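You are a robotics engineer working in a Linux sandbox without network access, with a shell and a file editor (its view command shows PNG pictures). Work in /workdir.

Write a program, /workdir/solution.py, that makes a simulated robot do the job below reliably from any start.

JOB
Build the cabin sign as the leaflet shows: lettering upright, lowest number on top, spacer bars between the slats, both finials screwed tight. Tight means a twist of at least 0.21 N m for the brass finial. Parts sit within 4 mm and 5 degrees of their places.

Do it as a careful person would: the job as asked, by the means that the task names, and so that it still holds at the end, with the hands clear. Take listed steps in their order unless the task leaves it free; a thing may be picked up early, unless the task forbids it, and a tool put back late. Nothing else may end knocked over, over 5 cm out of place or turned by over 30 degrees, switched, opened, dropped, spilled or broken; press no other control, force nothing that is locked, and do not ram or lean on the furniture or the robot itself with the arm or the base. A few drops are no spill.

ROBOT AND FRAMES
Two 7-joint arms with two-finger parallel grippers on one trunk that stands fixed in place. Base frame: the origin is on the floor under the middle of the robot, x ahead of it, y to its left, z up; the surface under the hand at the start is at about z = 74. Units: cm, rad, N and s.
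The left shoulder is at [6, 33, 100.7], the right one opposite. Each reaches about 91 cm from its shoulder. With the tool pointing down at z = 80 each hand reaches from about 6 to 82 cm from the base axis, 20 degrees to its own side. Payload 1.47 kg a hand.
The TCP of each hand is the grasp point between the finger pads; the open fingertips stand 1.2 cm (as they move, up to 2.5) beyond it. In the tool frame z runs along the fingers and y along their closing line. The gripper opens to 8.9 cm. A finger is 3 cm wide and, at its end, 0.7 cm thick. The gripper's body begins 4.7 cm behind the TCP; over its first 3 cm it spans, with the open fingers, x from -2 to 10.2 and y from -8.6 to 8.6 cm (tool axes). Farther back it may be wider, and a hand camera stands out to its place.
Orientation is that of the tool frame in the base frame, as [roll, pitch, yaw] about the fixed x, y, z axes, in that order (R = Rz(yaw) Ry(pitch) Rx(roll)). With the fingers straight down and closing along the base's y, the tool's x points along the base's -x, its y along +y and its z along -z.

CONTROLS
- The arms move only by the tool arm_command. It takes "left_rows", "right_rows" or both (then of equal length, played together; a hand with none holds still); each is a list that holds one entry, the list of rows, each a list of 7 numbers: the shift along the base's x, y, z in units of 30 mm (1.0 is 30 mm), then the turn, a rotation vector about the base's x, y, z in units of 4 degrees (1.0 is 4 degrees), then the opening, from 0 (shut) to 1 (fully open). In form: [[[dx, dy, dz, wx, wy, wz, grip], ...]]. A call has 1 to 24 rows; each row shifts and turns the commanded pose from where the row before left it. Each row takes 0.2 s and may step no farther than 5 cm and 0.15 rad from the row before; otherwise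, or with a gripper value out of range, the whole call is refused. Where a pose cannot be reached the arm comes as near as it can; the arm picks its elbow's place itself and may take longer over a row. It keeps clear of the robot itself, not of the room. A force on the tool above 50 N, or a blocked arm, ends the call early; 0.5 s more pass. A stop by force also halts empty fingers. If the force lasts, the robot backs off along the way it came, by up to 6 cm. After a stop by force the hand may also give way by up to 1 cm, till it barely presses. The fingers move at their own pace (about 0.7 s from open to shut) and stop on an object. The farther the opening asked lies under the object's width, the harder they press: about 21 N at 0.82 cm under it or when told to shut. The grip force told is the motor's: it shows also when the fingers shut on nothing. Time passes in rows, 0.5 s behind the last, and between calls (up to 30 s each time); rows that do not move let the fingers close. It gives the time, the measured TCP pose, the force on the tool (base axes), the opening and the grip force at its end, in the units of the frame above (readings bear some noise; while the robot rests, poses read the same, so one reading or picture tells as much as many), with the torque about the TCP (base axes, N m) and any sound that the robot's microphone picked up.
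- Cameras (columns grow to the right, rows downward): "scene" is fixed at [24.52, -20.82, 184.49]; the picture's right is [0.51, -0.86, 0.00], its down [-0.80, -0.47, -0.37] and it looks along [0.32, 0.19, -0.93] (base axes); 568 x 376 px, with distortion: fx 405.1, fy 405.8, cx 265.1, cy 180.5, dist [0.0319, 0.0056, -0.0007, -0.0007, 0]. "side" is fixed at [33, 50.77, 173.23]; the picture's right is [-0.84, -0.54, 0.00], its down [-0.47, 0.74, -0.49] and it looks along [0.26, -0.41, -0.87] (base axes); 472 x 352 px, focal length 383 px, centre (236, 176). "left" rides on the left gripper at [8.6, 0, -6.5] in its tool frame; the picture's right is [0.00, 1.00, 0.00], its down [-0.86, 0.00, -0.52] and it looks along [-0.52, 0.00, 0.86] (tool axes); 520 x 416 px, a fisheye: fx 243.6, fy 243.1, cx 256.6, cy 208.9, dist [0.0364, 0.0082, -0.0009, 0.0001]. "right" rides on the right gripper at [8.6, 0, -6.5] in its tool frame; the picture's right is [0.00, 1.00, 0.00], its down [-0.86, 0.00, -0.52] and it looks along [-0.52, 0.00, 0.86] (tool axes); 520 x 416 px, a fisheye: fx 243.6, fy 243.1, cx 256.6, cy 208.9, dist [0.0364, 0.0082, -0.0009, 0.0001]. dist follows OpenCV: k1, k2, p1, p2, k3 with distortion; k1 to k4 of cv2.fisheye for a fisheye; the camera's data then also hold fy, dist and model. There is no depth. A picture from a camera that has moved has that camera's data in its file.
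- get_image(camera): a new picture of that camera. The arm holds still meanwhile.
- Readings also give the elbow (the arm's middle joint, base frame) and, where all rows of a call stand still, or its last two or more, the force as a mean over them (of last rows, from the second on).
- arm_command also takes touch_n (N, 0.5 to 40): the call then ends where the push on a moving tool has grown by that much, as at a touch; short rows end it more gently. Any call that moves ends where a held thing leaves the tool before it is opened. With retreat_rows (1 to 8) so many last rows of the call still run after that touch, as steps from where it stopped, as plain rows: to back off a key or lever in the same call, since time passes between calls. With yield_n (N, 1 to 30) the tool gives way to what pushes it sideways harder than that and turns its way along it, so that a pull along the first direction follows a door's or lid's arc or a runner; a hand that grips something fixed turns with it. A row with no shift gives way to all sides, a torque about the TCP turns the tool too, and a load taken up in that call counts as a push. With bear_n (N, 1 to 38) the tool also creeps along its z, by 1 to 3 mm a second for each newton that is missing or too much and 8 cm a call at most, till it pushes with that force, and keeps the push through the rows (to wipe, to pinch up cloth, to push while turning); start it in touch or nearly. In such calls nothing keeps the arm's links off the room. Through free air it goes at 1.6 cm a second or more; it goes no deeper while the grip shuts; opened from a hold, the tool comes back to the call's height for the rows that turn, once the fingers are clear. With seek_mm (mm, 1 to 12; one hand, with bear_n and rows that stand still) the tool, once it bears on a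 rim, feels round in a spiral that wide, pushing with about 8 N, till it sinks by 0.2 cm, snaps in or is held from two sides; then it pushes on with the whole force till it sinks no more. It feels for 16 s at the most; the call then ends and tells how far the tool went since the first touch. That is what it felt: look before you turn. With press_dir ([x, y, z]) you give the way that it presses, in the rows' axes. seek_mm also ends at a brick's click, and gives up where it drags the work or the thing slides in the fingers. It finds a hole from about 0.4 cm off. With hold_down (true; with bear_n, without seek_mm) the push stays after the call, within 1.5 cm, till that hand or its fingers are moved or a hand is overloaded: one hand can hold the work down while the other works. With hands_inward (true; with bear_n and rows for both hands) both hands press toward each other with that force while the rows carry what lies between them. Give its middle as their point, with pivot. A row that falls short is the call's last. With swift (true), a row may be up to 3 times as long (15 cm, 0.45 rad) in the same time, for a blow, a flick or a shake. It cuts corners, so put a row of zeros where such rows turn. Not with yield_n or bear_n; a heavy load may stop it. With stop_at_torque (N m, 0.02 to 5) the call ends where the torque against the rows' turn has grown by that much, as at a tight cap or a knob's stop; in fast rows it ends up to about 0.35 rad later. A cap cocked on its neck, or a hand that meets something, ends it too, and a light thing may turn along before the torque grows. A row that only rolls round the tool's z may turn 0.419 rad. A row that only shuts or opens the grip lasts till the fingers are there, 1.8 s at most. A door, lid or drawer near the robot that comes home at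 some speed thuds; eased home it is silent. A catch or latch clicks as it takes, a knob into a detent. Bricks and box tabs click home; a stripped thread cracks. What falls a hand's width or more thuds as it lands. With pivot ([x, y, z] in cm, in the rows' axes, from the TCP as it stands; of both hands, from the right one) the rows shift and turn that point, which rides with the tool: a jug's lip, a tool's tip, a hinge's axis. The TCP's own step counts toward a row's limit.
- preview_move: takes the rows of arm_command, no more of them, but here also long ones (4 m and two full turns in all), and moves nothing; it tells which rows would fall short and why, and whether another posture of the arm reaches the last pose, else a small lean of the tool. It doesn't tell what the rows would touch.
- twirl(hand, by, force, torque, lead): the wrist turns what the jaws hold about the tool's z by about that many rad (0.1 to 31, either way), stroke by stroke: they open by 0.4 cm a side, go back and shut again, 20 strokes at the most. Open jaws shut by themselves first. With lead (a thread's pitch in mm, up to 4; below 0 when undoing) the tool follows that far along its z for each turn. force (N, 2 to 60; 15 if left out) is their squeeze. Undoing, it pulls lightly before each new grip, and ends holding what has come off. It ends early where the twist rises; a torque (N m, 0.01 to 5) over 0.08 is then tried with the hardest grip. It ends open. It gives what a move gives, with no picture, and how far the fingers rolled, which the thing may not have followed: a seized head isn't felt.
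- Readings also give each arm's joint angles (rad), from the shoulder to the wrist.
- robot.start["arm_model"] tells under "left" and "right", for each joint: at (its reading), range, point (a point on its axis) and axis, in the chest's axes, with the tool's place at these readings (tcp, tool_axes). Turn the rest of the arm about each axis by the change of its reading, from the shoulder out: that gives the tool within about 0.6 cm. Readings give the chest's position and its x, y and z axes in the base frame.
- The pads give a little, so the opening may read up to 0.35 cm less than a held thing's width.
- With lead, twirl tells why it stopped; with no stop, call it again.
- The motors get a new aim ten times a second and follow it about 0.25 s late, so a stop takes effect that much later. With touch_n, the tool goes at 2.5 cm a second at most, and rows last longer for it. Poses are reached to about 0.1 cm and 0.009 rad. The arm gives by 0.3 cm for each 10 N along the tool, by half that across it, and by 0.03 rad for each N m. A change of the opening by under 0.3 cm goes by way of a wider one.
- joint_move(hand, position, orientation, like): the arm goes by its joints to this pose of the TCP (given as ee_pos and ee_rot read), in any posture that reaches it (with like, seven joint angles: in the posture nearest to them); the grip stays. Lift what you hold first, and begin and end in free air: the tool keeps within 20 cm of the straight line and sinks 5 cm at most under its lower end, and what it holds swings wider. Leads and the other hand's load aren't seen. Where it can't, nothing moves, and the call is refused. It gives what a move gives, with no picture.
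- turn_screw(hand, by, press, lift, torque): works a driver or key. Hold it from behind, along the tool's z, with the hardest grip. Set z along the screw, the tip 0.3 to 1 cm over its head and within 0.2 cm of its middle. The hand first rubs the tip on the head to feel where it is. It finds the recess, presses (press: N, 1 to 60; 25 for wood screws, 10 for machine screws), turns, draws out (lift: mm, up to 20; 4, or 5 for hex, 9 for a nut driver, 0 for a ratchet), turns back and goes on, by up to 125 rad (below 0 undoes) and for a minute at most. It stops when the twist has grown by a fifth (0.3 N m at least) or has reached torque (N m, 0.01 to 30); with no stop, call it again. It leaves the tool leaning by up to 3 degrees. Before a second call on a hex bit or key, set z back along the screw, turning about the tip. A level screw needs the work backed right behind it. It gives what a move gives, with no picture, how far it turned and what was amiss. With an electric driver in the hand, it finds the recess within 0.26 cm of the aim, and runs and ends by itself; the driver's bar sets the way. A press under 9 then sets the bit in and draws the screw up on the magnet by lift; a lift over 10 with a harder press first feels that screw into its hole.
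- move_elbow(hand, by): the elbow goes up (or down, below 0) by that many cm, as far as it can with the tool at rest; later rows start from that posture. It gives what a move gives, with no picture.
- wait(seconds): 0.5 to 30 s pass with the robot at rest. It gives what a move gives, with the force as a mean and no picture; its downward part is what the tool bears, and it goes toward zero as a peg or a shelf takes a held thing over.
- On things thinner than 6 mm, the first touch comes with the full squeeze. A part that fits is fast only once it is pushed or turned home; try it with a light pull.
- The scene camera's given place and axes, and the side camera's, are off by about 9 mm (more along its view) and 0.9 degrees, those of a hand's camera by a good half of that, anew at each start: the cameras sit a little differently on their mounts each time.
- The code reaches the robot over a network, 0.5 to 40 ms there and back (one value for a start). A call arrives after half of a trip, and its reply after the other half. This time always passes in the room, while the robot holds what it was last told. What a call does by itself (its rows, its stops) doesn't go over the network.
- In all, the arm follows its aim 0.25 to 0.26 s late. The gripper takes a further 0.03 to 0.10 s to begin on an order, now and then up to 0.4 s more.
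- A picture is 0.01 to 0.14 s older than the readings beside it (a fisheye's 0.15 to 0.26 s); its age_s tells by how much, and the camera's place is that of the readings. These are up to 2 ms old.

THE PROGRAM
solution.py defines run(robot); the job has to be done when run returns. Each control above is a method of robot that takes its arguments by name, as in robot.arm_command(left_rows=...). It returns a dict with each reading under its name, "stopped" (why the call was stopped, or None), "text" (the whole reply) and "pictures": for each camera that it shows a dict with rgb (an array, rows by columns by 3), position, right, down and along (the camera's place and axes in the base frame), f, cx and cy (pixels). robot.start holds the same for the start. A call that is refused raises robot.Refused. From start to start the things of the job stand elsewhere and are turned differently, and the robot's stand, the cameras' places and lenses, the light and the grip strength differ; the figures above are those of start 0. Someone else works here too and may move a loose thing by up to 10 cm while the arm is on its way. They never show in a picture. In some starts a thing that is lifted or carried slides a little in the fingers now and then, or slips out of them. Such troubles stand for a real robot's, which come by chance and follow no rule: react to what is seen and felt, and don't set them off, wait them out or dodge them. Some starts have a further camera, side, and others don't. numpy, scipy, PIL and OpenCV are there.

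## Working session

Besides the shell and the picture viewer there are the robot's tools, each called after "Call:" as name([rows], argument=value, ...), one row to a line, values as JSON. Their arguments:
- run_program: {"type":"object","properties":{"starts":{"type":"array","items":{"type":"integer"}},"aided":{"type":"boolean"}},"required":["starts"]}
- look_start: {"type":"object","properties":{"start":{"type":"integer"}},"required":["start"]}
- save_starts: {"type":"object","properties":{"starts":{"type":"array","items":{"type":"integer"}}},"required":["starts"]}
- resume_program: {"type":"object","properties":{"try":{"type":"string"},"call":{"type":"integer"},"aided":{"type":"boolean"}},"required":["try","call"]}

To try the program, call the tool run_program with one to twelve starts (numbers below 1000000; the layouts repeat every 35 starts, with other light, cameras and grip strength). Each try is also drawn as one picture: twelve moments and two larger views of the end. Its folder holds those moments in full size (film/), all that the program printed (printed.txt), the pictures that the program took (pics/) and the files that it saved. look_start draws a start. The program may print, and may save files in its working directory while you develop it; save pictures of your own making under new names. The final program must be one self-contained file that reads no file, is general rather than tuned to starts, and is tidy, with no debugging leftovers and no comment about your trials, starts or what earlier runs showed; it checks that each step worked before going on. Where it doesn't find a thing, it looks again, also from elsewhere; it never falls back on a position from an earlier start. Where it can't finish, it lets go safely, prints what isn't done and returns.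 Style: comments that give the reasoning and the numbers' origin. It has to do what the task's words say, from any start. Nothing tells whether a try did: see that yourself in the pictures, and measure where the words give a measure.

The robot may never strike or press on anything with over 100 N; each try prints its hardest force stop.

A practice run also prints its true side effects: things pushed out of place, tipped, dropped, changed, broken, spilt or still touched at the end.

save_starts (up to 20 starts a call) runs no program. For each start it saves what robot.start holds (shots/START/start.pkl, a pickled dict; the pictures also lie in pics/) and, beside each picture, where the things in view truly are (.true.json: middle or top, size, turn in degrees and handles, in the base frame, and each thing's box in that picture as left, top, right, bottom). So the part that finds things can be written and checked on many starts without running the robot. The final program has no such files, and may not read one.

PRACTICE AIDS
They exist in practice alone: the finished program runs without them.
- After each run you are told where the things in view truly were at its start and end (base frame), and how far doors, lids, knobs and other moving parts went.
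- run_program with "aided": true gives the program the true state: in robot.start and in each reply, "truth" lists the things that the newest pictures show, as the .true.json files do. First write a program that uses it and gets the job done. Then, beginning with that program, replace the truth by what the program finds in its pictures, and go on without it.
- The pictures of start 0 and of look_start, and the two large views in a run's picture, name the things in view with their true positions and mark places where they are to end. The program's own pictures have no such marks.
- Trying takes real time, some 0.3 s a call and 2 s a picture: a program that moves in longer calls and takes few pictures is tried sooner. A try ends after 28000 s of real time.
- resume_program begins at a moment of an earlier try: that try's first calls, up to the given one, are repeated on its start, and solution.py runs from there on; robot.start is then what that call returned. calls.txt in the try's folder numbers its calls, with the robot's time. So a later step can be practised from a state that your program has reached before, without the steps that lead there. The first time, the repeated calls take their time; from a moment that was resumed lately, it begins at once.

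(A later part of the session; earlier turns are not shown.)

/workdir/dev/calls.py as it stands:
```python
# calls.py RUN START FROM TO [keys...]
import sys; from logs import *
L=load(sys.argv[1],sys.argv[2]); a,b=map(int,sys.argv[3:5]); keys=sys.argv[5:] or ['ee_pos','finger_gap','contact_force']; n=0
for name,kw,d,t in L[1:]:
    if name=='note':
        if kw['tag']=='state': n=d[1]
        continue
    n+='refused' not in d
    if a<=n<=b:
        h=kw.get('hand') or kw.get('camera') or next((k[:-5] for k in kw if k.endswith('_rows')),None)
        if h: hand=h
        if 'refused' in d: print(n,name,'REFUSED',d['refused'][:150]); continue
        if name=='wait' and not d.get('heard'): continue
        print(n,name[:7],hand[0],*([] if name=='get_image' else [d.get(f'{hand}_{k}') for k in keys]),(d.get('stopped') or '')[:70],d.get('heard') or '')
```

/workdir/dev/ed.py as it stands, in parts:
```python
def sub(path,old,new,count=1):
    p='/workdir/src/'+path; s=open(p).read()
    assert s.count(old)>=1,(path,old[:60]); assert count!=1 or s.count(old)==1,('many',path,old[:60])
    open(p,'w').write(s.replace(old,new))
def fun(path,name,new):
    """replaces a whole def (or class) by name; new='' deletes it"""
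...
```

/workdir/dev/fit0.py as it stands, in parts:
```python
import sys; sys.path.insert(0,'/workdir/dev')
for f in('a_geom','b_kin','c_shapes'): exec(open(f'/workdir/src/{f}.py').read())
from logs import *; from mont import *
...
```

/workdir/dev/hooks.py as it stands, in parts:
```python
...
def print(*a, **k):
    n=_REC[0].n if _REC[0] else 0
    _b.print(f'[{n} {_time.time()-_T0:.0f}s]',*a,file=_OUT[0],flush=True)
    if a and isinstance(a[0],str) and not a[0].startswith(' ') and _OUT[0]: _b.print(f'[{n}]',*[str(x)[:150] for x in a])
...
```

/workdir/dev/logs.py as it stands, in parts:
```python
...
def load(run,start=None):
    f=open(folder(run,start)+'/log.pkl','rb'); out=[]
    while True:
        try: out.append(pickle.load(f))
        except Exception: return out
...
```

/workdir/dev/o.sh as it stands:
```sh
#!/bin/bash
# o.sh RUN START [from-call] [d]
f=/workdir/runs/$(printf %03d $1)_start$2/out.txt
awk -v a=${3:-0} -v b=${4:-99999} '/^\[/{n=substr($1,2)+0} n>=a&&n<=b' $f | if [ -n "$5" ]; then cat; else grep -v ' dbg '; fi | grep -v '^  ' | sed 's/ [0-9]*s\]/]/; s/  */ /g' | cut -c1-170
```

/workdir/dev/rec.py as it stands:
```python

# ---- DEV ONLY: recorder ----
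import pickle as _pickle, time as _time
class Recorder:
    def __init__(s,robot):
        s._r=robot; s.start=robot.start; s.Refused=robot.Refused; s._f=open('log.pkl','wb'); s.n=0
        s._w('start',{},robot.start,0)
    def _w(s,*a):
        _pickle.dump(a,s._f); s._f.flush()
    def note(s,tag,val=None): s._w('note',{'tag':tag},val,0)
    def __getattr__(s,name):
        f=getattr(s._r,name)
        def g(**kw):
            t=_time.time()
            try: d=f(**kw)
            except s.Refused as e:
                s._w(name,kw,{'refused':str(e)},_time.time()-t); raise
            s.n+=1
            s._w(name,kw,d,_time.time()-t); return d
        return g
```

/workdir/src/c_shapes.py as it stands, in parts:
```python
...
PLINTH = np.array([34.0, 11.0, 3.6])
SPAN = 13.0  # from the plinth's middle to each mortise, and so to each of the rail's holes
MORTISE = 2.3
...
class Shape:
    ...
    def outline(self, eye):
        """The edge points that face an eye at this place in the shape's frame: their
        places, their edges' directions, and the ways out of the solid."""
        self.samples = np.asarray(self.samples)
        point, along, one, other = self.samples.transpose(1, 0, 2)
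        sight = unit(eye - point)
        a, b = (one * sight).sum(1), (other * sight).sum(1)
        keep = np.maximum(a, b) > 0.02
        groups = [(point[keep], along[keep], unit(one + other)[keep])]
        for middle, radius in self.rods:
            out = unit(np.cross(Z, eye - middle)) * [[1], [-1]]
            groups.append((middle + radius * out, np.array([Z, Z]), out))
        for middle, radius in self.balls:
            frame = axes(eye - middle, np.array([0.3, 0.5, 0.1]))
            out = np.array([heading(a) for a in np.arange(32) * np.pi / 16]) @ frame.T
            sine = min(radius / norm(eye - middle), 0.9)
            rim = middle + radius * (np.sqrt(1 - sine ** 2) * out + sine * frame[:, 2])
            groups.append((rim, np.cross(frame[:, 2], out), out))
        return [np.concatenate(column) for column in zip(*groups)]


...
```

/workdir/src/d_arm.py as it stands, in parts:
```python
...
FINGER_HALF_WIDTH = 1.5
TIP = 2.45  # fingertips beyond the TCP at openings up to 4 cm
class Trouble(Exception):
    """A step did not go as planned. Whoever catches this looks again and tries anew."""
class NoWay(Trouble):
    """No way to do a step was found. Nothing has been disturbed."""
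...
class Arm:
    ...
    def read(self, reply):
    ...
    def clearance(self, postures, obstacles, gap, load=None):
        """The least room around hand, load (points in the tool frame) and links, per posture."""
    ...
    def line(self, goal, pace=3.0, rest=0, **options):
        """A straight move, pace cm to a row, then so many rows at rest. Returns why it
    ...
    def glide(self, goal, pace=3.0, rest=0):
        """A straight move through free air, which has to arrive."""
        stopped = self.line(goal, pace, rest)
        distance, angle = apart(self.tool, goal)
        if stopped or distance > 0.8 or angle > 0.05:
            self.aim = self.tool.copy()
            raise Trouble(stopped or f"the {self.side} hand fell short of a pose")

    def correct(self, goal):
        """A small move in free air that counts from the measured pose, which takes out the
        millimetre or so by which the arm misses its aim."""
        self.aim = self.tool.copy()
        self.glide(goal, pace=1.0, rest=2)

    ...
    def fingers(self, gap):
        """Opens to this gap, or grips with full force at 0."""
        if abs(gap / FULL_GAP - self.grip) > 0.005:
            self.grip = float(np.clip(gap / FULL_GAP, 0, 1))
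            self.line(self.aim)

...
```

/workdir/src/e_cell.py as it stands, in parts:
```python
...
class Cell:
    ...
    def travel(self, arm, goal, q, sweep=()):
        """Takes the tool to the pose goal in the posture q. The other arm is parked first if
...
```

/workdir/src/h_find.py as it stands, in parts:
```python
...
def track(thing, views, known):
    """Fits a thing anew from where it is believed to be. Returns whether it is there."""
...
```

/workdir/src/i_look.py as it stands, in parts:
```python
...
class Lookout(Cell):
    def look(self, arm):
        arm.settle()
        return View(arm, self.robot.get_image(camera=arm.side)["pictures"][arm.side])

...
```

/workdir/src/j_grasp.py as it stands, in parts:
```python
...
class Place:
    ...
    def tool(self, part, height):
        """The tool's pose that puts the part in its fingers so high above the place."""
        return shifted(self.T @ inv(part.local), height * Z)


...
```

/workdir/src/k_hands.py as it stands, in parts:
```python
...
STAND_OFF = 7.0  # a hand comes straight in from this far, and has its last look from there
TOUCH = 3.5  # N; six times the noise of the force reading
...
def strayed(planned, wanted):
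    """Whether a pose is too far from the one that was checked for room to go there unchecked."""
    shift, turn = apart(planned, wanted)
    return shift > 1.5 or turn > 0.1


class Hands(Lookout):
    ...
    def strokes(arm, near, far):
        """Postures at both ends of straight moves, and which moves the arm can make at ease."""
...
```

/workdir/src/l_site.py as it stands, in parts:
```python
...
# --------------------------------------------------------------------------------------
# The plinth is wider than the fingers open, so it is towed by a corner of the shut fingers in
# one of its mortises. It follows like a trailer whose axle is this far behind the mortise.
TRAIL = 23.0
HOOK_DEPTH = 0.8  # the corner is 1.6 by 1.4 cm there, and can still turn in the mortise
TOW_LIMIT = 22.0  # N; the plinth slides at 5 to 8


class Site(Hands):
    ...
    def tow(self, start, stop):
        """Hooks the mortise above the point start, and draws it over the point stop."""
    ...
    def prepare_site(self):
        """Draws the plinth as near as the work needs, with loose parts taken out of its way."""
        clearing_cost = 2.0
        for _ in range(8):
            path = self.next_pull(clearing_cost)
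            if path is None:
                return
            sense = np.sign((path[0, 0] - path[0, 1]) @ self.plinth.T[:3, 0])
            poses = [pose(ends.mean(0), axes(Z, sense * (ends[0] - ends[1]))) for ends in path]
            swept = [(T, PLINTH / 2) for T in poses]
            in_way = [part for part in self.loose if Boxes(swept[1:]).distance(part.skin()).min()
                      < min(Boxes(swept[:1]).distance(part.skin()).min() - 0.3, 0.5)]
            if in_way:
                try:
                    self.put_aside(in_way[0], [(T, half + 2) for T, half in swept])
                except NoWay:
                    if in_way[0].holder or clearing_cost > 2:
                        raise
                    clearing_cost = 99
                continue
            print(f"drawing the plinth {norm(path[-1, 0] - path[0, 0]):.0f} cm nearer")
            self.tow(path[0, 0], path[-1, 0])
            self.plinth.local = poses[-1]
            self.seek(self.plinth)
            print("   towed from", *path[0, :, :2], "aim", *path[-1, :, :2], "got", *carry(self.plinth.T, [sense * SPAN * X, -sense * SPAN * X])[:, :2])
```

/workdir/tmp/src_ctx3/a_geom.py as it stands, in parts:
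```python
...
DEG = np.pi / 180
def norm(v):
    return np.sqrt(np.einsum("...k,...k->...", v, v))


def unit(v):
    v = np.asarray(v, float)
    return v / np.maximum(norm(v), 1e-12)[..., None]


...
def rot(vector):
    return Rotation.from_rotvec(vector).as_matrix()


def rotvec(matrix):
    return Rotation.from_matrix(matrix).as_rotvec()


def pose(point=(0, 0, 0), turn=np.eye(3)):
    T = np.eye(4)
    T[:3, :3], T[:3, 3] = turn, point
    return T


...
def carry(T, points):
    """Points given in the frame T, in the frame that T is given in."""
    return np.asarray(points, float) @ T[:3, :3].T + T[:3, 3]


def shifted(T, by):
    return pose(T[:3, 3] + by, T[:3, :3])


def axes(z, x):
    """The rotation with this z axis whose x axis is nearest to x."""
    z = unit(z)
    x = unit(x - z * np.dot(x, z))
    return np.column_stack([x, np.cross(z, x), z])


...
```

```bash
cd /workdir && export OMP_NUM_THREADS=1 && cat dev/see.py dev/zoom.py && python dev/calls.py 17 42 233 242 && python dev/see.py x1.8 17:42:239,240
```

```text
# usage: see.py [c] [x2] run:start:call,call[:stateat] ...   -> tmp/a.png
exec(open('/workdir/dev/off.py').read())
ims=[];lab=[]; cls='c' in sys.argv; sc=next((float(a[1:]) for a in sys.argv[1:] if a[0]=='x'),1)
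for a in sys.argv[1:]:
    if ':' not in a: continue
    run,s,calls,*at=a.split(':')
    for c in calls.split(','):
        cell,views=snap(run,s,[int(c)],int(at[0]) if at else None)
        for v in views:
            ims.append(overlay(v,[] if 'raw' in sys.argv else cell.things,sc)); lab.append(f'{run}:{s}:{c}')
            if cls: ims.append(overlay(v,[],sc,True)); lab.append('')
mont(ims,'/workdir/tmp/a.png',min(len(ims),max(1,int(3.3/sc)) if not cls else (4 if sc<1 else 2)),1,lab)
# usage: zoom.py [raw] [w=40] run:start:call[:stateat]@x,y,z ... crops around a base-frame point
exec(open('/workdir/dev/off.py').read())
ims=[];lab=[]; w=next((int(a[2:]) for a in sys.argv if a[:2]=='w='),40); sc=max(1,round(240/w))
for a in sys.argv[1:]:
    if ':' not in a: continue
    a,p=a.split('@'); p=np.array(eval(p),float); run,s,calls,*at=a.split(':')
    for c in calls.split(','):
        cell,views=snap(run,s,[int(c)],int(at[0]) if at else None); v=views[0]
        u=np.round(v.project(p)).astype(int); crop=v.image[max(u[1]-w,0):u[1]+w,max(u[0]-w,0):u[0]+w]
        v.image=255*(v.image/np.percentile(crop,99.5))**.7
        ims.append(overlay(v,[] if 'raw' in sys.argv else cell.things,sc).crop(tuple(np.r_[u-w,u+w]*sc))); lab.append(f'{run}:{s}:{c}')
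mont(ims,'/workdir/tmp/a.png',min(len(ims),3 if len(ims)!=4 else 2),1,lab)
233 arm_com r [60.62, -1.99, 87.17] 1.21 [-0.7, 0.5, -0.5]  
234 arm_com r [60.62, -2.02, 81.74] 1.21 [-0.7, -0.5, -0.6]  
235 arm_com r [60.65, -1.89, 81.5] 1.21 [0.1, -0.4, 0.0] stopped in row 5 (right hand): the force on the tool changed by as muc 
236 arm_com r [60.67, -1.97, 81.49] 2.41 [-0.4, -0.7, 0.4]  
237 arm_com r [60.64, -1.9, 104.06] 2.41 [0.4, -0.1, 0.2]  
238 get_ima l  
240 get_ima r  
```

View /workdir/tmp/a.png

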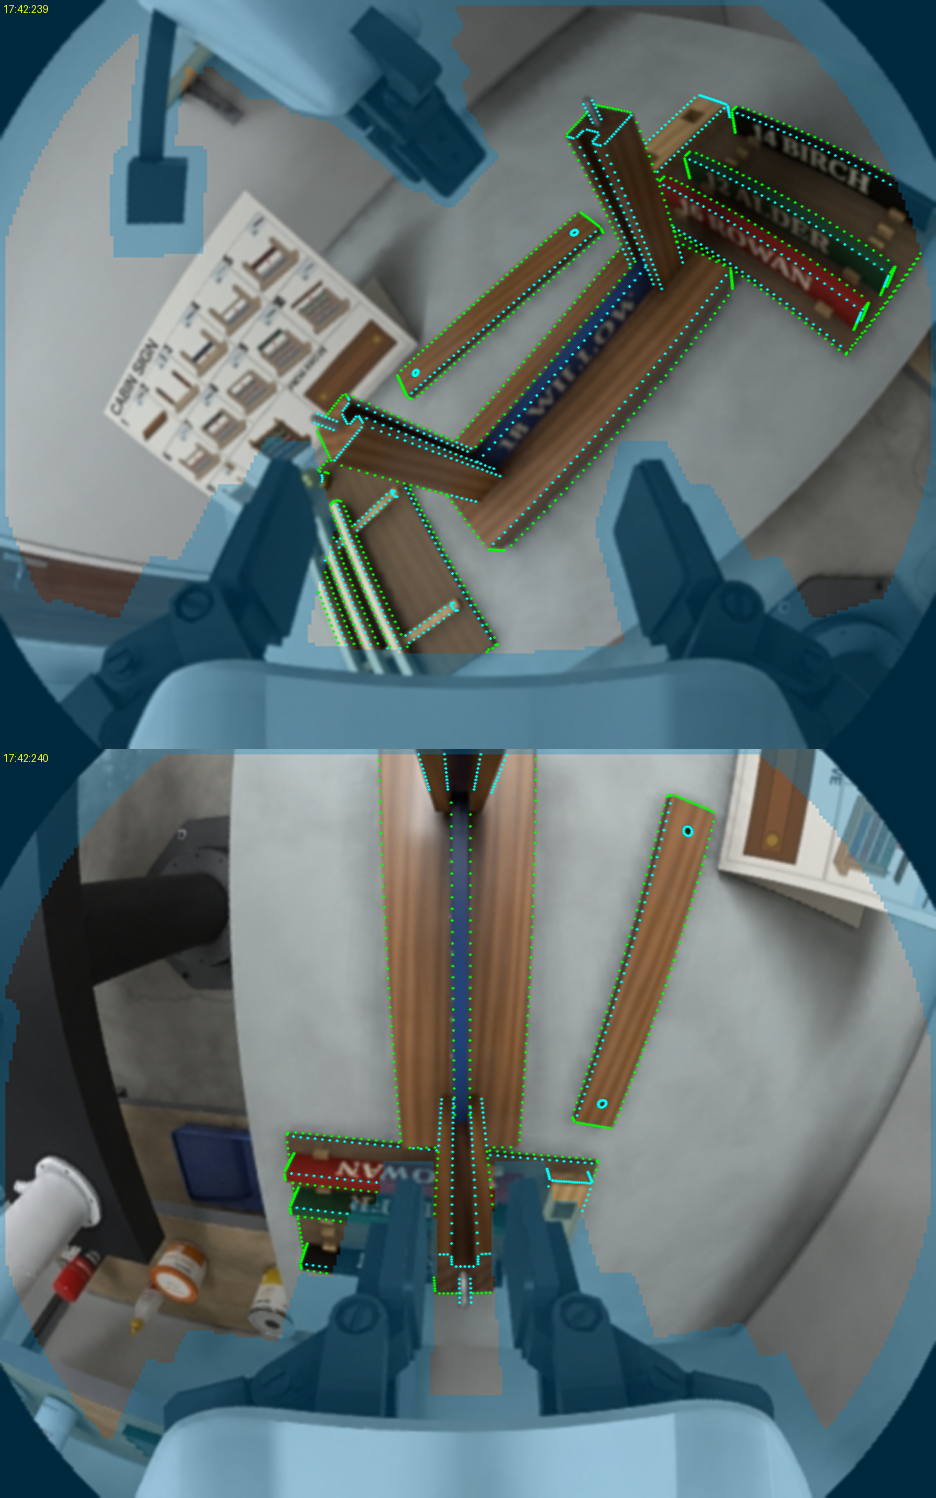

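```bash
cd /workdir && for s in 35 51; do echo "== $s"; dev/o.sh 17 $s 0 300 | grep -vE " off | at 0.3| entered| seat " | head -64; done
```

```text
== 35
[47] == checkpoint post
[47] drawing the plinth 9 cm nearer
[56] hooked [ 0.14 0.14 -0.57] [ 0. -0.7 0.6]
[57] towed [-8.84 0.02 -0.42] of [-9. 0. 0.] [ 0.1 0.4 -0.2]
[71] review plinth [66.74 3.68 75.8 ] True lost
[71] towed from [69.09 -9.11] [64.8 16.53] aim [60.09 -9.11] [65.84 16.25] got [68.68 -9.17] [64.8 16.53]
[71] laying the rail on a free spot
[80] drawing the plinth 8 cm nearer
[86] hooked [ 0.01 -0.05 -0.71] [-1.5 0.4 1.5]
[87] towed [-7.48 -0.1 -0.01] of [-8. 0. 0.] [ 5. -1.1 6.9]
[100] review plinth [65.67 3.54 75.8 ] True lost
[100] towed from [68.68 -9.17] [64.8 16.53] aim [60.68 -9.17] [65.74 16.33] got [64.64 16.5 ] [66.7 -9.42]
[100] drawing the plinth 6 cm nearer
[106] hooked [-0.03 -0.08 -0.71] [-1. 0.2 0. ]
[107] towed [-5.4 0.12 0. ] of [-6. 0. 0.] [ 4.9 0.2 10.7]
[120] review plinth [64.84 3.44 75.8 ] True lost
[120] towed from [66.7 -9.42] [64.64 16.5 ] aim [60.7 -9.42] [65.36 16.16] got [65.18 -9.56] [64.5 16.43]
[120] drawing the plinth 6 cm nearer
[126] hooked [-0.01 -0.03 -0.69] [ 0.1 -0.5 -0.1]
[127] towed [-5.24 1.45 0.01] of [-5.8 1.55 0. ] [ 4. -0.5 7.7]
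[139] review plinth [64.15 3.47 75.8 ] True lost
[139] towed from [65.18 -9.56] [64.5 16.43] aim [59.39 -8.01] [65.35 17.3 ] got [63.78 -9.52] [64.52 16.47]
[139] drawing the plinth 3 cm nearer
[145] hooked [ 0.02 0.04 -0.71] [ 0.2 -0.4 0.1]
[146] towed [-2.27 -0.56 -0.35] of [-2.9 -0.78 0. ] [5.2 2.9 3. ]
[158] review plinth [63.55 3.31 75.8 ] True lost
[158] towed from [63.78 -9.52] [64.52 16.47] aim [ 60.88 -10.3 ] [64.77 15.41] got [62.74 -9.67] [64.36 16.28]
[182] the post did not go in; trying again
[198] built True [-0.06 0.02 0.05] [ 0.05 -0.01 0.02]
[198] == checkpoint post
[268] built True [ 0.02 0.03 -0.05] [-0.01 0.03 0.14]
[268] == checkpoint blue
== 51
[47] == checkpoint post
[47] drawing the plinth 9 cm nearer
[56] hooked [ 0.03 0.06 -0.72] [ 0.8 -0.1 -0.7]
[57] towed [-1.34 1.58 -0.23] of [-6.36 6.36 0. ] [ 0.9 -0.3 0.1]
[70] review plinth [63.75 6.43 75.8 ] True lost
[70] towed from [51.5 5.88] [77.5 5.35] aim [45.14 12.24] [70.32 5.79] got [50.78 7.35] [76.72 5.52]
[70] drawing the plinth 12 cm nearer
[76] hooked [ 0.16 -0.01 -0.8 ] [ 0. -0.7 0.4]
[78] towed [-8.51 -8.49 -0.82] of [-8.49 -8.49 0. ] [ 0.2 0. -0.9]
[90] review plinth [63.05 5.6 75.8 ] True lost
[90] towed from [76.72 5.52] [50.78 7.35] aim [68.23 -2.97] [45.81 10.19] got [50.16 7.24] [75.95 3.95]
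[90] drawing the plinth 12 cm nearer
[97] hooked [ 0.03 0.02 -0.67] [-1.2 0.6 0.2]
[99] towed [-8.6 -8.51 -0.66] of [-8.49 -8.49 0. ] [-0.9 -0.3 -0.1]
[111] review plinth [62.77 5.16 75.8 ] True lost
[111] towed from [75.95 3.95] [50.16 7.24] aim [67.46 -4.53] [46.02 10.17] got [49.94 7.22] [75.61 3.09]
[111] drawing the plinth 8 cm nearer
[117] hooked [ 0.02 0.03 -0.7 ] [-0.4 1.5 0.4]
[118] towed [-1.38 -1.4 -0.06] of [-5.66 -5.66 0. ] [-0.3 -0.1 0.9]
[120] the left hand fell short of a pose
[132] review plinth [62.34 4.61 75.8 ] True lost
[132] == checkpoint post
[132] drawing the plinth 8 cm nearer
[138] hooked [ 0.08 0.02 -0.69] [-0.7 -0.6 1.2]
[139] towed [-2.48 2.97 0.08] of [-5.66 5.66 0. ] [-0.8 -0.4 0.7]
[141] the right hand fell short of a pose
[154] review plinth [60.25 5.85 75.8 ] True lost
[154] == checkpoint post
[154] drawing the plinth 7 cm nearer
[160] hooked [ 0.02 0.05 -0.75] [-0.8 -0.5 0.9]
[161] towed [-4.54 -4.76 -0.36] of [-4.95 -4.95 0. ] [4.6 1.6 3.3]
[174] review plinth [57.35 3.69 75.8 ] True lost
[174] towed from [72.86 2.7 ] [47.63 8.99] aim [67.91 -2.25] [45.42 10.8 ] got [69.09 -1.88] [45.6 9.27]
[174] drawing the plinth 3 cm nearer
[181] hooked [-0.03 0.2 -0.75] [-1.5 0.3 -0.1]
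[182] towed [-0.42 1.45 -0.34] of [-1.5 2.6 0. ] [-0.7 -0.4 -0.4]
[195] review plinth [57.02 4.35 75.8 ] True lost
[195] towed from [45.6 9.27] [69.09 -1.88] aim [44.1 11.86] [66.76 -0.88] got [45.44 10.25] [68.61 -1.55]
[195] drawing the plinth 4 cm nearer
[201] hooked [-0.02 -0.07 -0.76] [-0.6 0.7 1. ]
[202] towed [-2.88 -1.77 -0.4 ] of [-3.46 -2. 0. ] [7.5 1.5 3. ]
[214] review plinth [55.44 3.6 75.8 ] True lost
[214] towed from [68.61 -1.55] [45.44 10.25] aim [65.15 -3.55] [44.06 11.66] got [66.43 -3.33] [44.44 10.54]
[214] drawing the plinth 3 cm nearer
[221] hooked [-0.05 0.08 -0.71] [-0.5 -1.1 0.7]
[222] towed [-0.47 1.94 -0.18] of [-1.5 2.6 0. ] [ 0.2 -1.2 -0.7]
[224] the right hand fell short of a pose
[237] review plinth [54.92 4.53 75.8 ] True lost
[237] == checkpoint post
[237] drawing the plinth 3 cm nearer
[243] hooked [ 0.06 -0.06 -0.69] [-0.8 -0.3 2.3]
[244] towed [-2.12 -1.32 -0.39] of [-2.6 -1.5 0. ] [ 5.3 -0.8 3.1]
[256] review plinth [53.95 3.93 75.8 ] True lost
[256] towed from [65.71 -2.73] [44.13 11.78] aim [63.11 -4.23] [43.45 12.79] got [64.25 -4.01] [43.66 11.86]
[256] drawing the plinth 3 cm nearer
[262] hooked [ 0.04 -0.01 -0.7 ] [ 0.3 -0.8 -0.7]
[263] towed [-2.41 -0.75 -0.2 ] of [-2.9 -0.78 0. ] [ 7.5 -0.8 3.4]
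[275] review plinth [52.78 3.69 75.8 ] True lost
[275] towed from [64.25 -4.01] [43.66 11.86] aim [61.35 -4.78] [42.61 13.23] got [62.59 -4.83] [42.96 12.21]
```

```bash
cd /workdir && export OMP_NUM_THREADS=1 && cat dev/logs.py | head -30; cat > tmp/tows.py <<'E'
exec(open('/workdir/dev/off.py').read())
import re
for s in sys.argv[2:]:
    run=sys.argv[1]
    L=load(run,s); calls=[]; 
    n=0; C={}
    for name,kw,d,t in L[1:]:
        if name=='note' or 'refused' in d: continue
        n+=1; C[n]=(name,kw,d)
    txt=open(f'/workdir/runs/{int(run):03d}_start{s}/out.txt').read()
    gots=[(int(m[1]),np.array(re.findall(r'-?\d+\.\d*',m[2]),float).reshape(6,2)) for m in re.finditer(r'\[(\d+)[^\]]*\]\s+towed from(.*)',txt)]
    for n,(name,kw,d) in C.items():
        if kw.get('touch_n')==22:
            side='left' if 'left_rows' in kw else 'right'
            rows=np.array(kw[side+'_rows'][0]); way=rows[:,:3].sum(0)*3
            R=Rotation.from_euler('xyz',d[side+'_ee_rot']).as_matrix()
            g=next((g for k,g in gots if 0<k-n<20),None)
            moved=min(norm(g[4]-g[0]),norm(g[5]-g[0])) if g is not None else -1
            print(s,n,side[0],'len %.1f'%norm(way),'in tool',unit(way)@R,'lean %.0f'%(np.arccos(-R[2,2])/DEG),'F',np.array(d[side+'_contact_force']),'moved %.1f'%moved,(d['stopped'] or '')[15:110])
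E
python tmp/tows.py 17 35 51 48
```

```text
import pickle,glob
def folder(run,start=None):
    return glob.glob(f'/workdir/runs/{int(run):03d}_start{"*" if start is None else start}')[0]
def load(run,start=None):
    f=open(folder(run,start)+'/log.pkl','rb'); out=[]
    while True:
        try: out.append(pickle.load(f))
        except Exception: return out
def pics(run,start=None):
    out={};tag=None;last=None;n=0
    for name,kw,d,t in load(run,start):
        if name=='note': tag=kw['tag']
        elif name=='get_image':
            out[tag or 'p%d'%n]=(kw['camera'],d['pictures'][kw['camera']],last); tag=None; n+=1
        elif 'left_ee_pos' in d: last=d
    return out
35 57 r len 9.0 in tool [-0.77  0.35 -0.54] lean 35 F [ 0.1  0.4 -0.2] moved 0.4 
35 87 r len 8.0 in tool [-0.77 -0.31 -0.56] lean 36 F [ 5.  -1.1  6.9] moved 2.0 
35 107 r len 6.0 in tool [-0.73  0.43 -0.54] lean 36 F [ 4.9  0.2 10.7] moved 1.5 
35 127 l len 6.0 in tool [-0.79  0.23 -0.57] lean 36 F [ 4.  -0.5  7.7] moved 1.4 
35 146 l len 3.0 in tool [-0.57  0.71 -0.42] lean 36 F [5.2 2.9 3. ] moved 1.1 
51 57 r len 9.0 in tool [-0.59 -0.68 -0.43] lean 36 F [ 0.9 -0.3  0.1] moved 1.6 9 (right hand): the force on the tool changed by as much as was asked; the commanded pose now l
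51 77 l len 11.5 in tool [-0.46  0.76 -0.47] lean 45 F [ 0.8  0.1 -0.1] moved 1.7 
51 78 l len 0.5 in tool [-0.46  0.75 -0.47] lean 45 F [ 0.2  0.  -0.9] moved 1.7 
51 98 l len 11.5 in tool [-0.25  0.95 -0.17] lean 35 F [-1.   0.4 -0.8] moved 0.9 
51 99 l len 0.5 in tool [-0.25  0.95 -0.17] lean 35 F [-0.9 -0.3 -0.1] moved 0.9 
51 118 l len 8.0 in tool [-0.22  0.96 -0.18] lean 36 F [-0.3 -0.1  0.9] moved -1.0 8 (left hand): the force on the tool changed by as much as was asked; the commanded pose now li
51 139 r len 8.0 in tool [ 0.57 -0.73  0.38] lean 35 F [-0.8 -0.4  0.7] moved -1.0 12 (right hand): the force on the tool changed by as much as was asked; the commanded pose now 
51 161 l len 7.0 in tool [-0.42  0.86 -0.31] lean 36 F [4.6 1.6 3.3] moved 5.9 
51 182 r len 3.0 in tool [-0.47 -0.81 -0.35] lean 36 F [-0.7 -0.4 -0.4] moved 1.0 7 (right hand): the force on the tool changed by as much as was asked; the commanded pose now l
51 202 l len 4.0 in tool [-0.44  0.84 -0.32] lean 35 F [7.5 1.5 3. ] moved 2.8 
51 222 r len 3.0 in tool [-0.32 -0.92 -0.24] lean 36 F [ 0.2 -1.2 -0.7] moved -1.0 7 (right hand): the force on the tool changed by as much as was asked; the commanded pose now l
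51 244 l len 3.0 in tool [-0.59  0.69 -0.42] lean 36 F [ 5.3 -0.8  3.1] moved 1.9 
51 263 l len 3.0 in tool [-0.69  0.54 -0.49] lean 36 F [ 7.5 -0.8  3.4] moved 1.9 
48 54 r len 12.0 in tool [-0.71  0.5  -0.5 ] lean 35 F [ 0.1 -0.8 -0.2] moved 6.8 
48 75 r len 12.0 in tool [-0.82 -0.06 -0.57] lean 35 F [ 0.  -0.2 -0.2] moved 0.9 
48 76 r len 7.0 in tool [-0.82 -0.06 -0.57] lean 35 F [ 0.   0.4 -0.2] moved 0.9 
48 97 r len 12.0 in tool [-0.82 -0.06 -0.57] lean 35 F [-0.5 -0.7  0.4] moved 0.7 
48 98 r len 7.0 in tool [-0.82 -0.06 -0.57] lean 35 F [-0.4  1.2  0.2] moved 0.7 
48 119 r len 12.0 in tool [-0.82 -0.06 -0.57] lean 35 F [ 0.   0.7 -0.3] moved 4.1 
48 120 r len 3.0 in tool [-0.82 -0.06 -0.57] lean 35 F [-0.3 -0.7  0.9] moved 4.1 
48 157 r len 12.0 in tool [-0.78 -0.31 -0.54] lean 35 F [ 0.3  0.  -0.1] moved 2.2 
48 158 r len 2.0 in tool [-0.78 -0.32 -0.54] lean 35 F [0.4 0.8 0.2] moved 2.2 
48 179 r len 12.0 in tool [-0.78 -0.3  -0.55] lean 35 F [ 0.6  0.2 -0.4] moved 2.9 
48 180 r len 2.0 in tool [-0.78 -0.3  -0.55] lean 35 F [ 0.   0.1 -0.5] moved 2.9 
48 219 r len 12.0 in tool [-0.82 -0.03 -0.57] lean 35 F [0.5 0.5 0.1] moved 3.3 
48 220 r len 2.0 in tool [-0.82 -0.03 -0.57] lean 35 F [-0.9  0.3 -0.5] moved 3.3 
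48 261 r len 12.0 in tool [-0.78 -0.29 -0.55] lean 35 F [ 0.  -0.3  0.5] moved 3.2 
48 262 r len 2.0 in tool [-0.78 -0.29 -0.55] lean 35 F [ 1.1 -0.5  0.9] moved 3.2 
48 303 r len 12.0 in tool [-0.79 -0.28 -0.55] lean 35 F [ 0.  -0.1  0.5] moved 2.8 
48 304 r len 1.0 in tool [-0.79 -0.28 -0.55] lean 35 F [ 0.  -0.1 -0.2] moved 2.8 
48 343 l len 9.0 in tool [-0.65 -0.36 -0.67] lean 46 F [4.7 0.3 8.7] moved 0.5 
48 363 l len 12.0 in tool [-0.64 -0.37 -0.67] lean 46 F [ 4.  -0.2 10. ] moved 3.6 
48 364 l len 2.0 in tool [-0.65 -0.37 -0.67] lean 46 F [5.2 0.3 9. ] moved 3.6 
48 400 l len 10.0 in tool [-0.65 -0.36 -0.67] lean 46 F [ 5.3 -0.9  7.6] moved 0.5 
48 418 r len 12.0 in tool [-0.39 -0.88 -0.28] lean 35 F [ 0.6 -0.2 -0.1] moved 4.7 
48 419 r len 4.0 in tool [-0.39 -0.88 -0.28] lean 35 F [ 0.1 -0.7 -0.1] moved 4.7 
48 456 r len 9.0 in tool [-0.04 -1.   -0.05] lean 35 F [ 0.2 -0.9  0.1] moved 1.4 14 (right hand): the force on the tool changed by as much as was asked; the commanded pose now 
48 476 l len 7.0 in tool [-0.64 -0.38 -0.66] lean 46 F [3.2 1.  7.8] moved 0.4 
48 495 l len 10.0 in tool [-0.64 -0.39 -0.66] lean 46 F [3.9 0.8 7.8] moved 0.5 
48 513 r len 10.0 in tool [-0.03 -1.   -0.02] lean 35 F [ 0.1 -0.1  0.2] moved 0.8 
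48 531 r len 9.0 in tool [ 0.19 -0.98  0.11] lean 35 F [-0.9  0.5  0.7] moved 0.8 7 (right hand): the force on the tool changed by as much as was asked; the commanded pose now l
48 550 l len 7.0 in tool [-0.81 -0.05 -0.58] lean 36 F [4.6 0.7 7.7] moved 0.8 
48 570 r len 8.0 in tool [-0.77 -0.3  -0.56] lean 36 F [ 0.1  0.  -0.5] moved 1.1 8 (right hand): the force on the tool changed by as much as was asked; the commanded pose now l
48 589 r len 5.0 in tool [-0.24 -0.95 -0.2 ] lean 35 F [-1.  -0.7  0.1] moved -1.0 10 (right hand): the force on the tool changed by as much as was asked; the commanded pose now 
48 610 l len 8.0 in tool [-0.78 -0.24 -0.58] lean 36 F [ 4.  -1.6  8.8] moved 2.1 
48 629 l len 6.0 in tool [-0.81  0.15 -0.57] lean 35 F [ 6.5 -3.5  3.5] moved 5.1 
```

```bash
cd /workdir && export OMP_NUM_THREADS=1 && python - <<'E'
import sys; sys.path.insert(0,'dev')
from logs import *
L=load(17,51); n=0
for name,kw,d,t in L[1:]:
    if name=='note' or 'refused' in d: continue
    n+=1
    if n in (118,): print(d['stopped'])
E
python dev/calls.py 17 51 116 121; dev/o.sh 17 42 99 200 | grep -vE " at 0.3| seat " | head -30;  python dev/calls.py 17 42 126 134; echo; dev/o.sh 17 42 240 420 | grep -vE " off | at 0.3| entered| seat " | head -30
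```

```text
stopped in row 8 (left hand): the force on the tool changed by as much as was asked; the commanded pose now lies on the row's line, as far along as the tool got
116 arm_com l [75.48, 3.21, 81.85] 0.03 [0.0, 0.9, 0.2]  
117 arm_com l [75.43, 3.17, 79.69] 0.03 [-0.4, 1.5, 0.4]  
118 arm_com l [74.03, 1.74, 80.33] 0.03 [-0.3, -0.1, 0.9] stopped in row 8 (left hand): the force on the tool changed by as much 
119 arm_com l [74.24, 2.0, 80.32] 0.03 [-0.4, 0.1, -1.0]  
120 arm_com l [74.22, 2.05, 87.48] 0.03 [0.7, -0.1, 0.3]  
[99] built True [ 0.04 -0.09 0.05] [-0.08 0.01 0.19]
[99] == checkpoint post
[133] the left hand did not get hold of the post
[146] review plinth [60.23 1.15 75.79] True lost
[146] == checkpoint post
[161] the right arm cannot draw back
[161] laying the post on a free spot
[161] the right arm cannot draw back
[164] no camera can get a view
[179] review plinth [60.25 1.16 75.79] True lost
[179] == checkpoint post
[187] off [ 0.04 -0.11 2.22] turn [-0.13 -0.09 0.08] hold [-0.13 0.03 9.23] mouths [58.72 14.12]
[191] off [0.04 0.14 0.61] turn [ 0.13 0.34 -0.16] hold [-0.15 0.02 9.23] mouths [58.71 14.09]
[193] entered [ 0.02 -0.07 -0.7 ] [ 0.1 -0.6 -2.3] [-0.01 -0.01 0.02]
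[196] off [ 0.04 0. -0.71] turn [ 0.1 -0.1 -0.19] hold [-0.12 0.03 9.18] mouths [58.72 14.07]
127 get_ima r  
129 get_ima l  
130 arm_com l [53.49, -1.02, 101.07] 5.2 [1.2, -0.8, 0.8]  
131 arm_com l [53.34, -1.34, 100.64] 5.2 [-0.3, 0.0, 0.0]  
132 arm_com l [53.82, -3.86, 98.18] 5.2 [1.0, 1.2, 0.9] stopped in row 10 (left hand): the force on the tool changed by as muc 
133 arm_com l [53.33, -1.32, 100.54] 5.2 [0.9, 1.2, -0.1]  

[240] built False [ 0.38 0.04 -0.08] [12.59 -0.51 0.03]
[240] the slat 18 is not seen to sit in its place
[253] review slat 18 [60.52 1.17 79.37] False lost
[253] == checkpoint blue
[270] the post is not where it was
[284] review plinth [60.28 1.18 75.79] True lost
[284] == checkpoint blue
[290] the post is not where it was
[304] review plinth [60.28 1.18 75.79] True lost
[304] == checkpoint blue
[310] the post is not where it was
[324] review plinth [60.27 1.19 75.79] True lost
[324] == checkpoint blue
[330] the post is not where it was
[344] review plinth [60.28 1.18 75.79] True lost
[344] == checkpoint blue
[350] the post is not where it was
[364] review plinth [60.28 1.17 75.79] True lost
[364] == checkpoint blue
[370] the post is not where it was
[384] review plinth [60.26 1.2 75.79] True lost
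[384] == checkpoint blue
[390] the post is not where it was
[404] review plinth [60.27 1.2 75.79] True lost
[404] == checkpoint blue
[410] the post is not where it was
```

```bash
cd /workdir && export OMP_NUM_THREADS=1 && python dev/calls.py 17 42 110 180 | cut -c1-130 | awk 'NR<=70' | grep -v get_ima | head -56; python dev/see.py x1.5 17:42:127,129:132
```

```text
110 joint_m r [77.87, -16.15, 93.28] 8.87 [-0.7, 0.7, -0.1]  
113 joint_m r [82.3, -9.8, 84.1] 8.87 [-0.3, 0.0, -0.4]  
116 arm_com r [82.28, -9.77, 84.13] 7.0 [-0.3, -0.5, -0.4]  
117 arm_com r [82.28, -9.77, 84.13] 7.0 [0.4, 0.0, 0.4]  
118 arm_com r [82.21, -9.8, 77.2] 7.0 [0.2, 0.4, 0.5]  
119 arm_com r [82.2, -9.77, 77.03] 3.41 [1.0, 0.0, -0.3]  
120 arm_com r [82.29, -9.76, 84.1] 3.41 [-0.3, -0.5, -1.6]  
121 joint_m r [67.94, -16.98, 112.06] 3.41 [0.3, -0.8, -0.6]  
122 joint_m r [49.36, -21.16, 107.74] 3.41 [-0.4, -0.2, -2.8]  
123 joint_m r [54.03, -12.34, 96.9] 3.41 [0.3, -0.1, -1.5]  
124 joint_m r [54.1, -12.25, 89.87] 3.41 [0.6, -0.1, -2.2]  
125 joint_m l [53.47, -1.05, 101.05] 8.88 [-1.1, -0.3, 0.0]  
130 arm_com l [53.49, -1.02, 101.07] 5.2 [1.2, -0.8, 0.8]  
131 arm_com l [53.34, -1.34, 100.64] 5.2 [-0.3, 0.0, 0.0]  
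132 arm_com l [53.82, -3.86, 98.18] 5.2 [1.0, 1.2, 0.9] stopped in row 10 (left hand): the force on the tool changed by as muc 
133 arm_com l [53.33, -1.32, 100.54] 5.2 [0.9, 1.2, -0.1]  
136 arm_com r [54.09, -12.41, 90.3] 3.41 [0.1, 0.4, -1.3]  
137 joint_m l [53.27, 14.48, 102.22] 5.2 [0.0, -0.3, -0.4]  
138 arm_com l [53.27, 14.38, 102.22] 8.9 [0.2, 1.4, -0.2]  
141 joint_m l [68.24, 13.81, 102.26] 8.9 [-0.5, -0.2, -0.2]  
144 joint_m l [48.37, 10.31, 102.19] 8.9 [1.0, -0.2, -0.3]  
147 joint_m l [29.94, 47.99, 113.97] 8.9 [-0.6, -0.1, -0.5]  
148 joint_m r [54.06, -12.47, 105.29] 3.41 [0.4, 0.2, -1.8]  
149 joint_m r [55.25, -2.21, 118.07] 3.41 [0.2, -0.5, -1.6]  
150 joint_m r [63.73, 11.42, 90.08] 3.41 [0.5, -0.2, -1.2]  
151 joint_m l [59.72, 19.57, 102.38] 8.9 [0.1, -0.9, 0.4]  
156 arm_com l [59.72, 19.58, 102.37] 5.19 [-0.7, -0.8, 1.0]  
157 arm_com l [59.86, 19.76, 102.59] 5.19 [0.1, 0.2, 0.0]  
158 arm_com l [62.15, 15.94, 97.24] 5.19 [-0.9, 0.9, -0.5]  
159 arm_com l [62.15, 15.95, 97.24] 3.41 [0.6, 0.5, 0.2]  
160 arm_com r [63.7, 11.36, 90.07] 5.26 [0.1, -0.2, -0.8]  
161 arm_com r [57.71, 14.4, 91.75] 5.26 [-0.1, 0.8, 0.3]  
163 arm_com l [62.13, 15.98, 97.67] 3.41 [0.4, -0.3, -1.3]  
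166 arm_com l [62.11, 15.94, 98.16] 3.41 [-1.0, -0.2, -2.3]  
168 joint_m r [49.32, -3.79, 96.71] 5.26 [-0.7, 0.6, 0.3]  
169 joint_m r [48.28, 5.43, 103.35] 5.26 [-1.0, -0.9, 0.1]  
170 arm_com r [48.28, 5.43, 103.34] 8.86 [-0.4, -0.1, 0.3]  
173 joint_m r [51.96, -13.84, 103.14] 8.86 [-0.7, 0.2, -0.8]  
174 joint_m r [66.58, -22.8, 94.19] 8.86 [0.7, -0.6, -0.2]  
177 joint_m r [48.54, -19.08, 95.94] 8.86 [0.3, 0.7, 0.3]  
180 joint_m l [59.68, 12.02, 105.81] 3.41 [0.1, 0.1, -1.7]  
```

View /workdir/tmp/a.png

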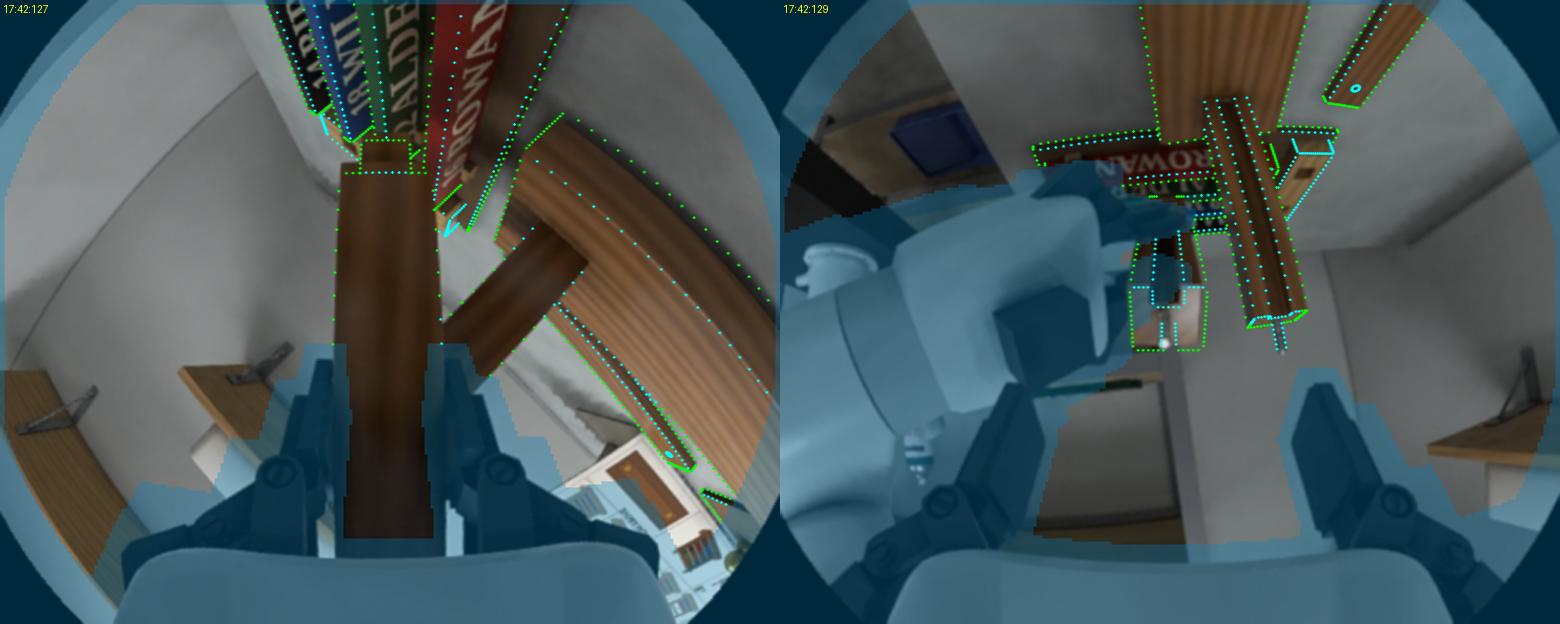

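```bash
cd /workdir && export OMP_NUM_THREADS=1 && cat dev/ed.py dev/build.py && cat > tmp/e.py <<'E'
import sys; sys.path.insert(0,'/workdir/dev')
from ed import *
sub('l_site','''# The plinth is wider than the fingers open, so it is towed by a corner of the shut fingers in
# one of its mortises. It follows like a trailer whose axle is this far behind the mortise.
TRAIL = 23.0
HOOK_DEPTH = 0.8  # the corner is 1.6 by 1.4 cm there, and can still turn in the mortise
TOW_LIMIT = 22.0  # N; the plinth slides at 5 to 8
''','''# The plinth is wider than the fingers open, so it is pinched between a mortise and the outside.
# It follows like a trailer whose axle is this far behind the mortise.
TRAIL = 23.0
TOW_LIMIT = 22.0  # N; the plinth slides at 5 to 8


def pinches(end):
    """Holds of the plinth by one end, as (tool pose, width). A finger is wider than the
    mortise, so the hand leans, and the finger's lowest corner is at the mortise's mouth."""
    mouth = end * SPAN * X + PLINTH[2] / 2 * Z
    for out, side, lean in itertools.product((end * X, Y, -Y), (1, -1), (-50, -40, -30, 30, 40, 50)):
        width = np.abs(out) @ PLINTH / 2 - out @ mouth - MORTISE / 2
        turn = axes(-Z, side * np.cross(Z, out))
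        # Off the middle by so much, the corner gets deepest before its two edges meet the rim.
        aside = np.sign(lean) * np.cos(2 * lean * DEG) * MORTISE / 2 * turn[:, 0]
        corner = pose(mouth + out * (MORTISE + width) / 2 - aside, turn @ rot(lean * DEG * Y))
        yield corner @ pose((np.sign(lean) * FINGER_HALF_WIDTH, 0, -TIP)), width
''')
fun('l_site','tow','''    def tow(self, end, poses):
        """Takes the plinth by one end, and draws it through these poses."""
        plinth, options, obstacles = self.plinth, [], self.obstacles([self.plinth])
        way = np.array([shifted(poses[0], STAND_OFF * Z), *poses, shifted(poses[-1], STAND_OFF * Z)])
        for arm, (hold, width) in itertools.product(self.arms, pinches(end)):
            postures, good = self.strokes(arm, way @ hold, way @ hold)
            postures = postures[:, 0]
            if good.all() and np.abs(np.diff(postures, axis=0)).max() < 0.6:
                room = arm.clearance(postures, obstacles, width + 1.2).min()
                cost = 1 / arm.chain.room(postures).min() + 3 / room + 1 / postures[:, 3].min()
                options += [(cost, arm, hold, width, postures)] * int(room > 1.2)
        if not options:
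            raise NoWay("no hand can tow the plinth")
        _, arm, hold, width, postures = min(options, key=operator.itemgetter(0))
        self.handled = plinth
        self.travel(arm, way[0] @ hold, postures[0], postures)
        if not track(plinth, [self.look(arm)], self.things) or strayed(poses[0], plinth.T):
            raise Trouble("the plinth is not where it was")
        arm.fingers(width + 1.2)
        arm.correct(shifted(plinth.T @ hold, 1.5 * Z))
        arm.line(shifted(plinth.T @ hold, -2 * Z), pace=0.15, touch_n=TOUCH)
        print("   hooked", arm.side, hold[:3, 2], arm.tool[:3, 3] - (plinth.T @ hold)[:3, 3], arm.force)
        if arm.tool[2, 3] < (plinth.T @ hold)[2, 3] - 0.7:
            arm.line(shifted(arm.aim, 0.2 * Z))  # the fingers grow by that much as they shut
            arm.fingers(0)
            print("   pinched", arm.gap, width, arm.force)
            tools = poses @ hold
            stopped = arm.rows([(B[:3, 3] - A[:3, 3], rotvec(B[:3, :3] @ A[:3, :3].T))
                                for A, B in zip(tools, tools[1:])], touch_n=TOW_LIMIT)
            print("   towed", stopped, arm.tool[:3, 3] - tools[-1, :3, 3], arm.gap, arm.force, arm.moment)
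            plinth.local = poses[norm(tools[:, :2, 3] - arm.tool[:2, 3]).argmin()]
            arm.fingers(width + 1.0)
            arm.aim = arm.tool.copy()
        arm.glide(shifted(arm.aim, STAND_OFF * Z), pace=1.0)
''')
sub('l_site','''            poses = [pose(ends.mean(0), axes(Z, sense * (ends[0] - ends[1]))) for ends in path]
''','''            poses = np.array([pose(ends.mean(0), axes(Z, sense * (ends[0] - ends[1]))) for ends in path])
''')
sub('l_site','''            self.tow(path[0, 0], path[-1, 0])
            self.plinth.local = poses[-1]
''','''            self.tow(sense, poses)
''')
sub('c_shapes','self.samples = np.asarray(self.samples)','self.samples = np.reshape(self.samples, (-1, 4, 3))')
E
python tmp/e.py && python - <<'E'
exec(open('/workdir/dev/off.py').read())
for T,w in list(pinches(1))[:6]:
    # where do the two edges of the finger cross the rim when lowered by the max depth
    c=[carry(T,(s*1.5,0,TIP)) for s in(1,-1)]; c=sorted(c,key=lambda p:p[2]); lean=np.arccos(-T[2,2]); d=MORTISE*np.sin(2*lean)/2
    e1=unit(c[1]-c[0]); e2=-T[:3,2]
    print(w,round(lean/DEG),c[0],'depth %.2f'%d,c[0]+e1*d/e1[2],c[0]+e2*d/e2[2])
E
```

```text
def sub(path,old,new,count=1):
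    p='/workdir/src/'+path; s=open(p).read()
    assert s.count(old)>=1,(path,old[:60]); assert count!=1 or s.count(old)==1,('many',path,old[:60])
    open(p,'w').write(s.replace(old,new))
def fun(path,name,new):
    """replaces a whole def (or class) by name; new='' deletes it"""
    import re
    p='/workdir/src/'+path; L=open(p).read().split('\n')
    ks=[k for k,l in enumerate(L) if re.match(r'\s*(def|class) '+name+r'\b',l)]; assert len(ks)==1,(path,name,ks)
    a=ks[0]; ind=len(L[a])-len(L[a].lstrip()); b=a+1
    while b<len(L) and (not L[b].strip() or len(L[b])-len(L[b].lstrip())>ind): b+=1
    while not L[b-1].strip(): b-=1
    while L[a-1].strip().startswith('@'): a-=1
    if not new:
        while not L[a-1].strip(): a-=1
    L[a:b]=new.strip('\n').split('\n') if new else []
    open(p,'w').write('\n'.join(L))
# usage: build.py [final | RUN START CHECKPOINT_CALL]
import sys,glob,re,pickle,base64,zlib; sys.path.insert(0,'/workdir/dev')
src=''.join(open(f).read().rstrip('\n')+'\n' if i==0 else '\n\n'+open(f).read().strip('\n')+'\n' for i,f in enumerate(sorted(glob.glob('/workdir/src/*.py'))))
if sys.argv[1:]==['final']:
    src=''.join(l for l in src.splitlines(True) if not re.match(r'\s*(DEBUG\.append|CHECKPOINT|RESTORE|print\(f?" )',l))
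    open('/workdir/solution.py','w').write(src); sys.exit()
state,call=None,0
if len(sys.argv)>1:
    from logs import load
    cks=[d for n,kw,d,t in load(sys.argv[1],sys.argv[2]) if n=='note' and kw['tag']=='ck']
    print([(t,n) for t,n,_ in cks])
    tag,call,state=[c for c in cks if len(sys.argv)<4 or c[1]<=int(sys.argv[3])][-1]; print('resume at call',call,tag)
blob=base64.b64encode(zlib.compress(pickle.dumps(state))).decode()
open('/workdir/solution.py','w').write(src+open('/workdir/dev/rec.py').read()+open('/workdir/dev/hooks.py').read()+f'_STATE=_pickle.loads(_zl.decompress(_b64.b64decode("{blob}"))); _CALL0={call}\n')
compile(open('/workdir/solution.py').read(),'solution.py','exec')Traceback (most recent call last):
  File "/workdir/tmp/e.py", line 3, in <module>
    sub('l_site','''# The plinth is wider than the fingers open, so it is towed by a corner of the shut fingers in
    ~~~^^^^^^^^^^^^^^^^^^^^^^^^^^^^^^^^^^^^^^^^^^^^^^^^^^^^^^^^^^^^^^^^^^^^^^^^^^^^^^^^^^^^^^^^^^^^^^^^^^^^^^^^^^^
    # one of its mortises. It follows like a trailer whose axle is this far behind the mortise.
    ^^^^^^^^^^^^^^^^^^^^^^^^^^^^^^^^^^^^^^^^^^^^^^^^^^^^^^^^^^^^^^^^^^^^^^^^^^^^^^^^^^^^^^^^^^^
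    ...<19 lines>...
            yield corner @ pose((np.sign(lean) * FINGER_HALF_WIDTH, 0, -TIP)), width
            ^^^^^^^^^^^^^^^^^^^^^^^^^^^^^^^^^^^^^^^^^^^^^^^^^^^^^^^^^^^^^^^^^^^^^^^^
    ''')
    ^^^^
  File "/workdir/dev/ed.py", line 2, in sub
    p='/workdir/src/'+path; s=open(p).read()
                              ~~~~^^^
FileNotFoundError: [Errno 2] No such file or directory: '/workdir/src/l_site'
```

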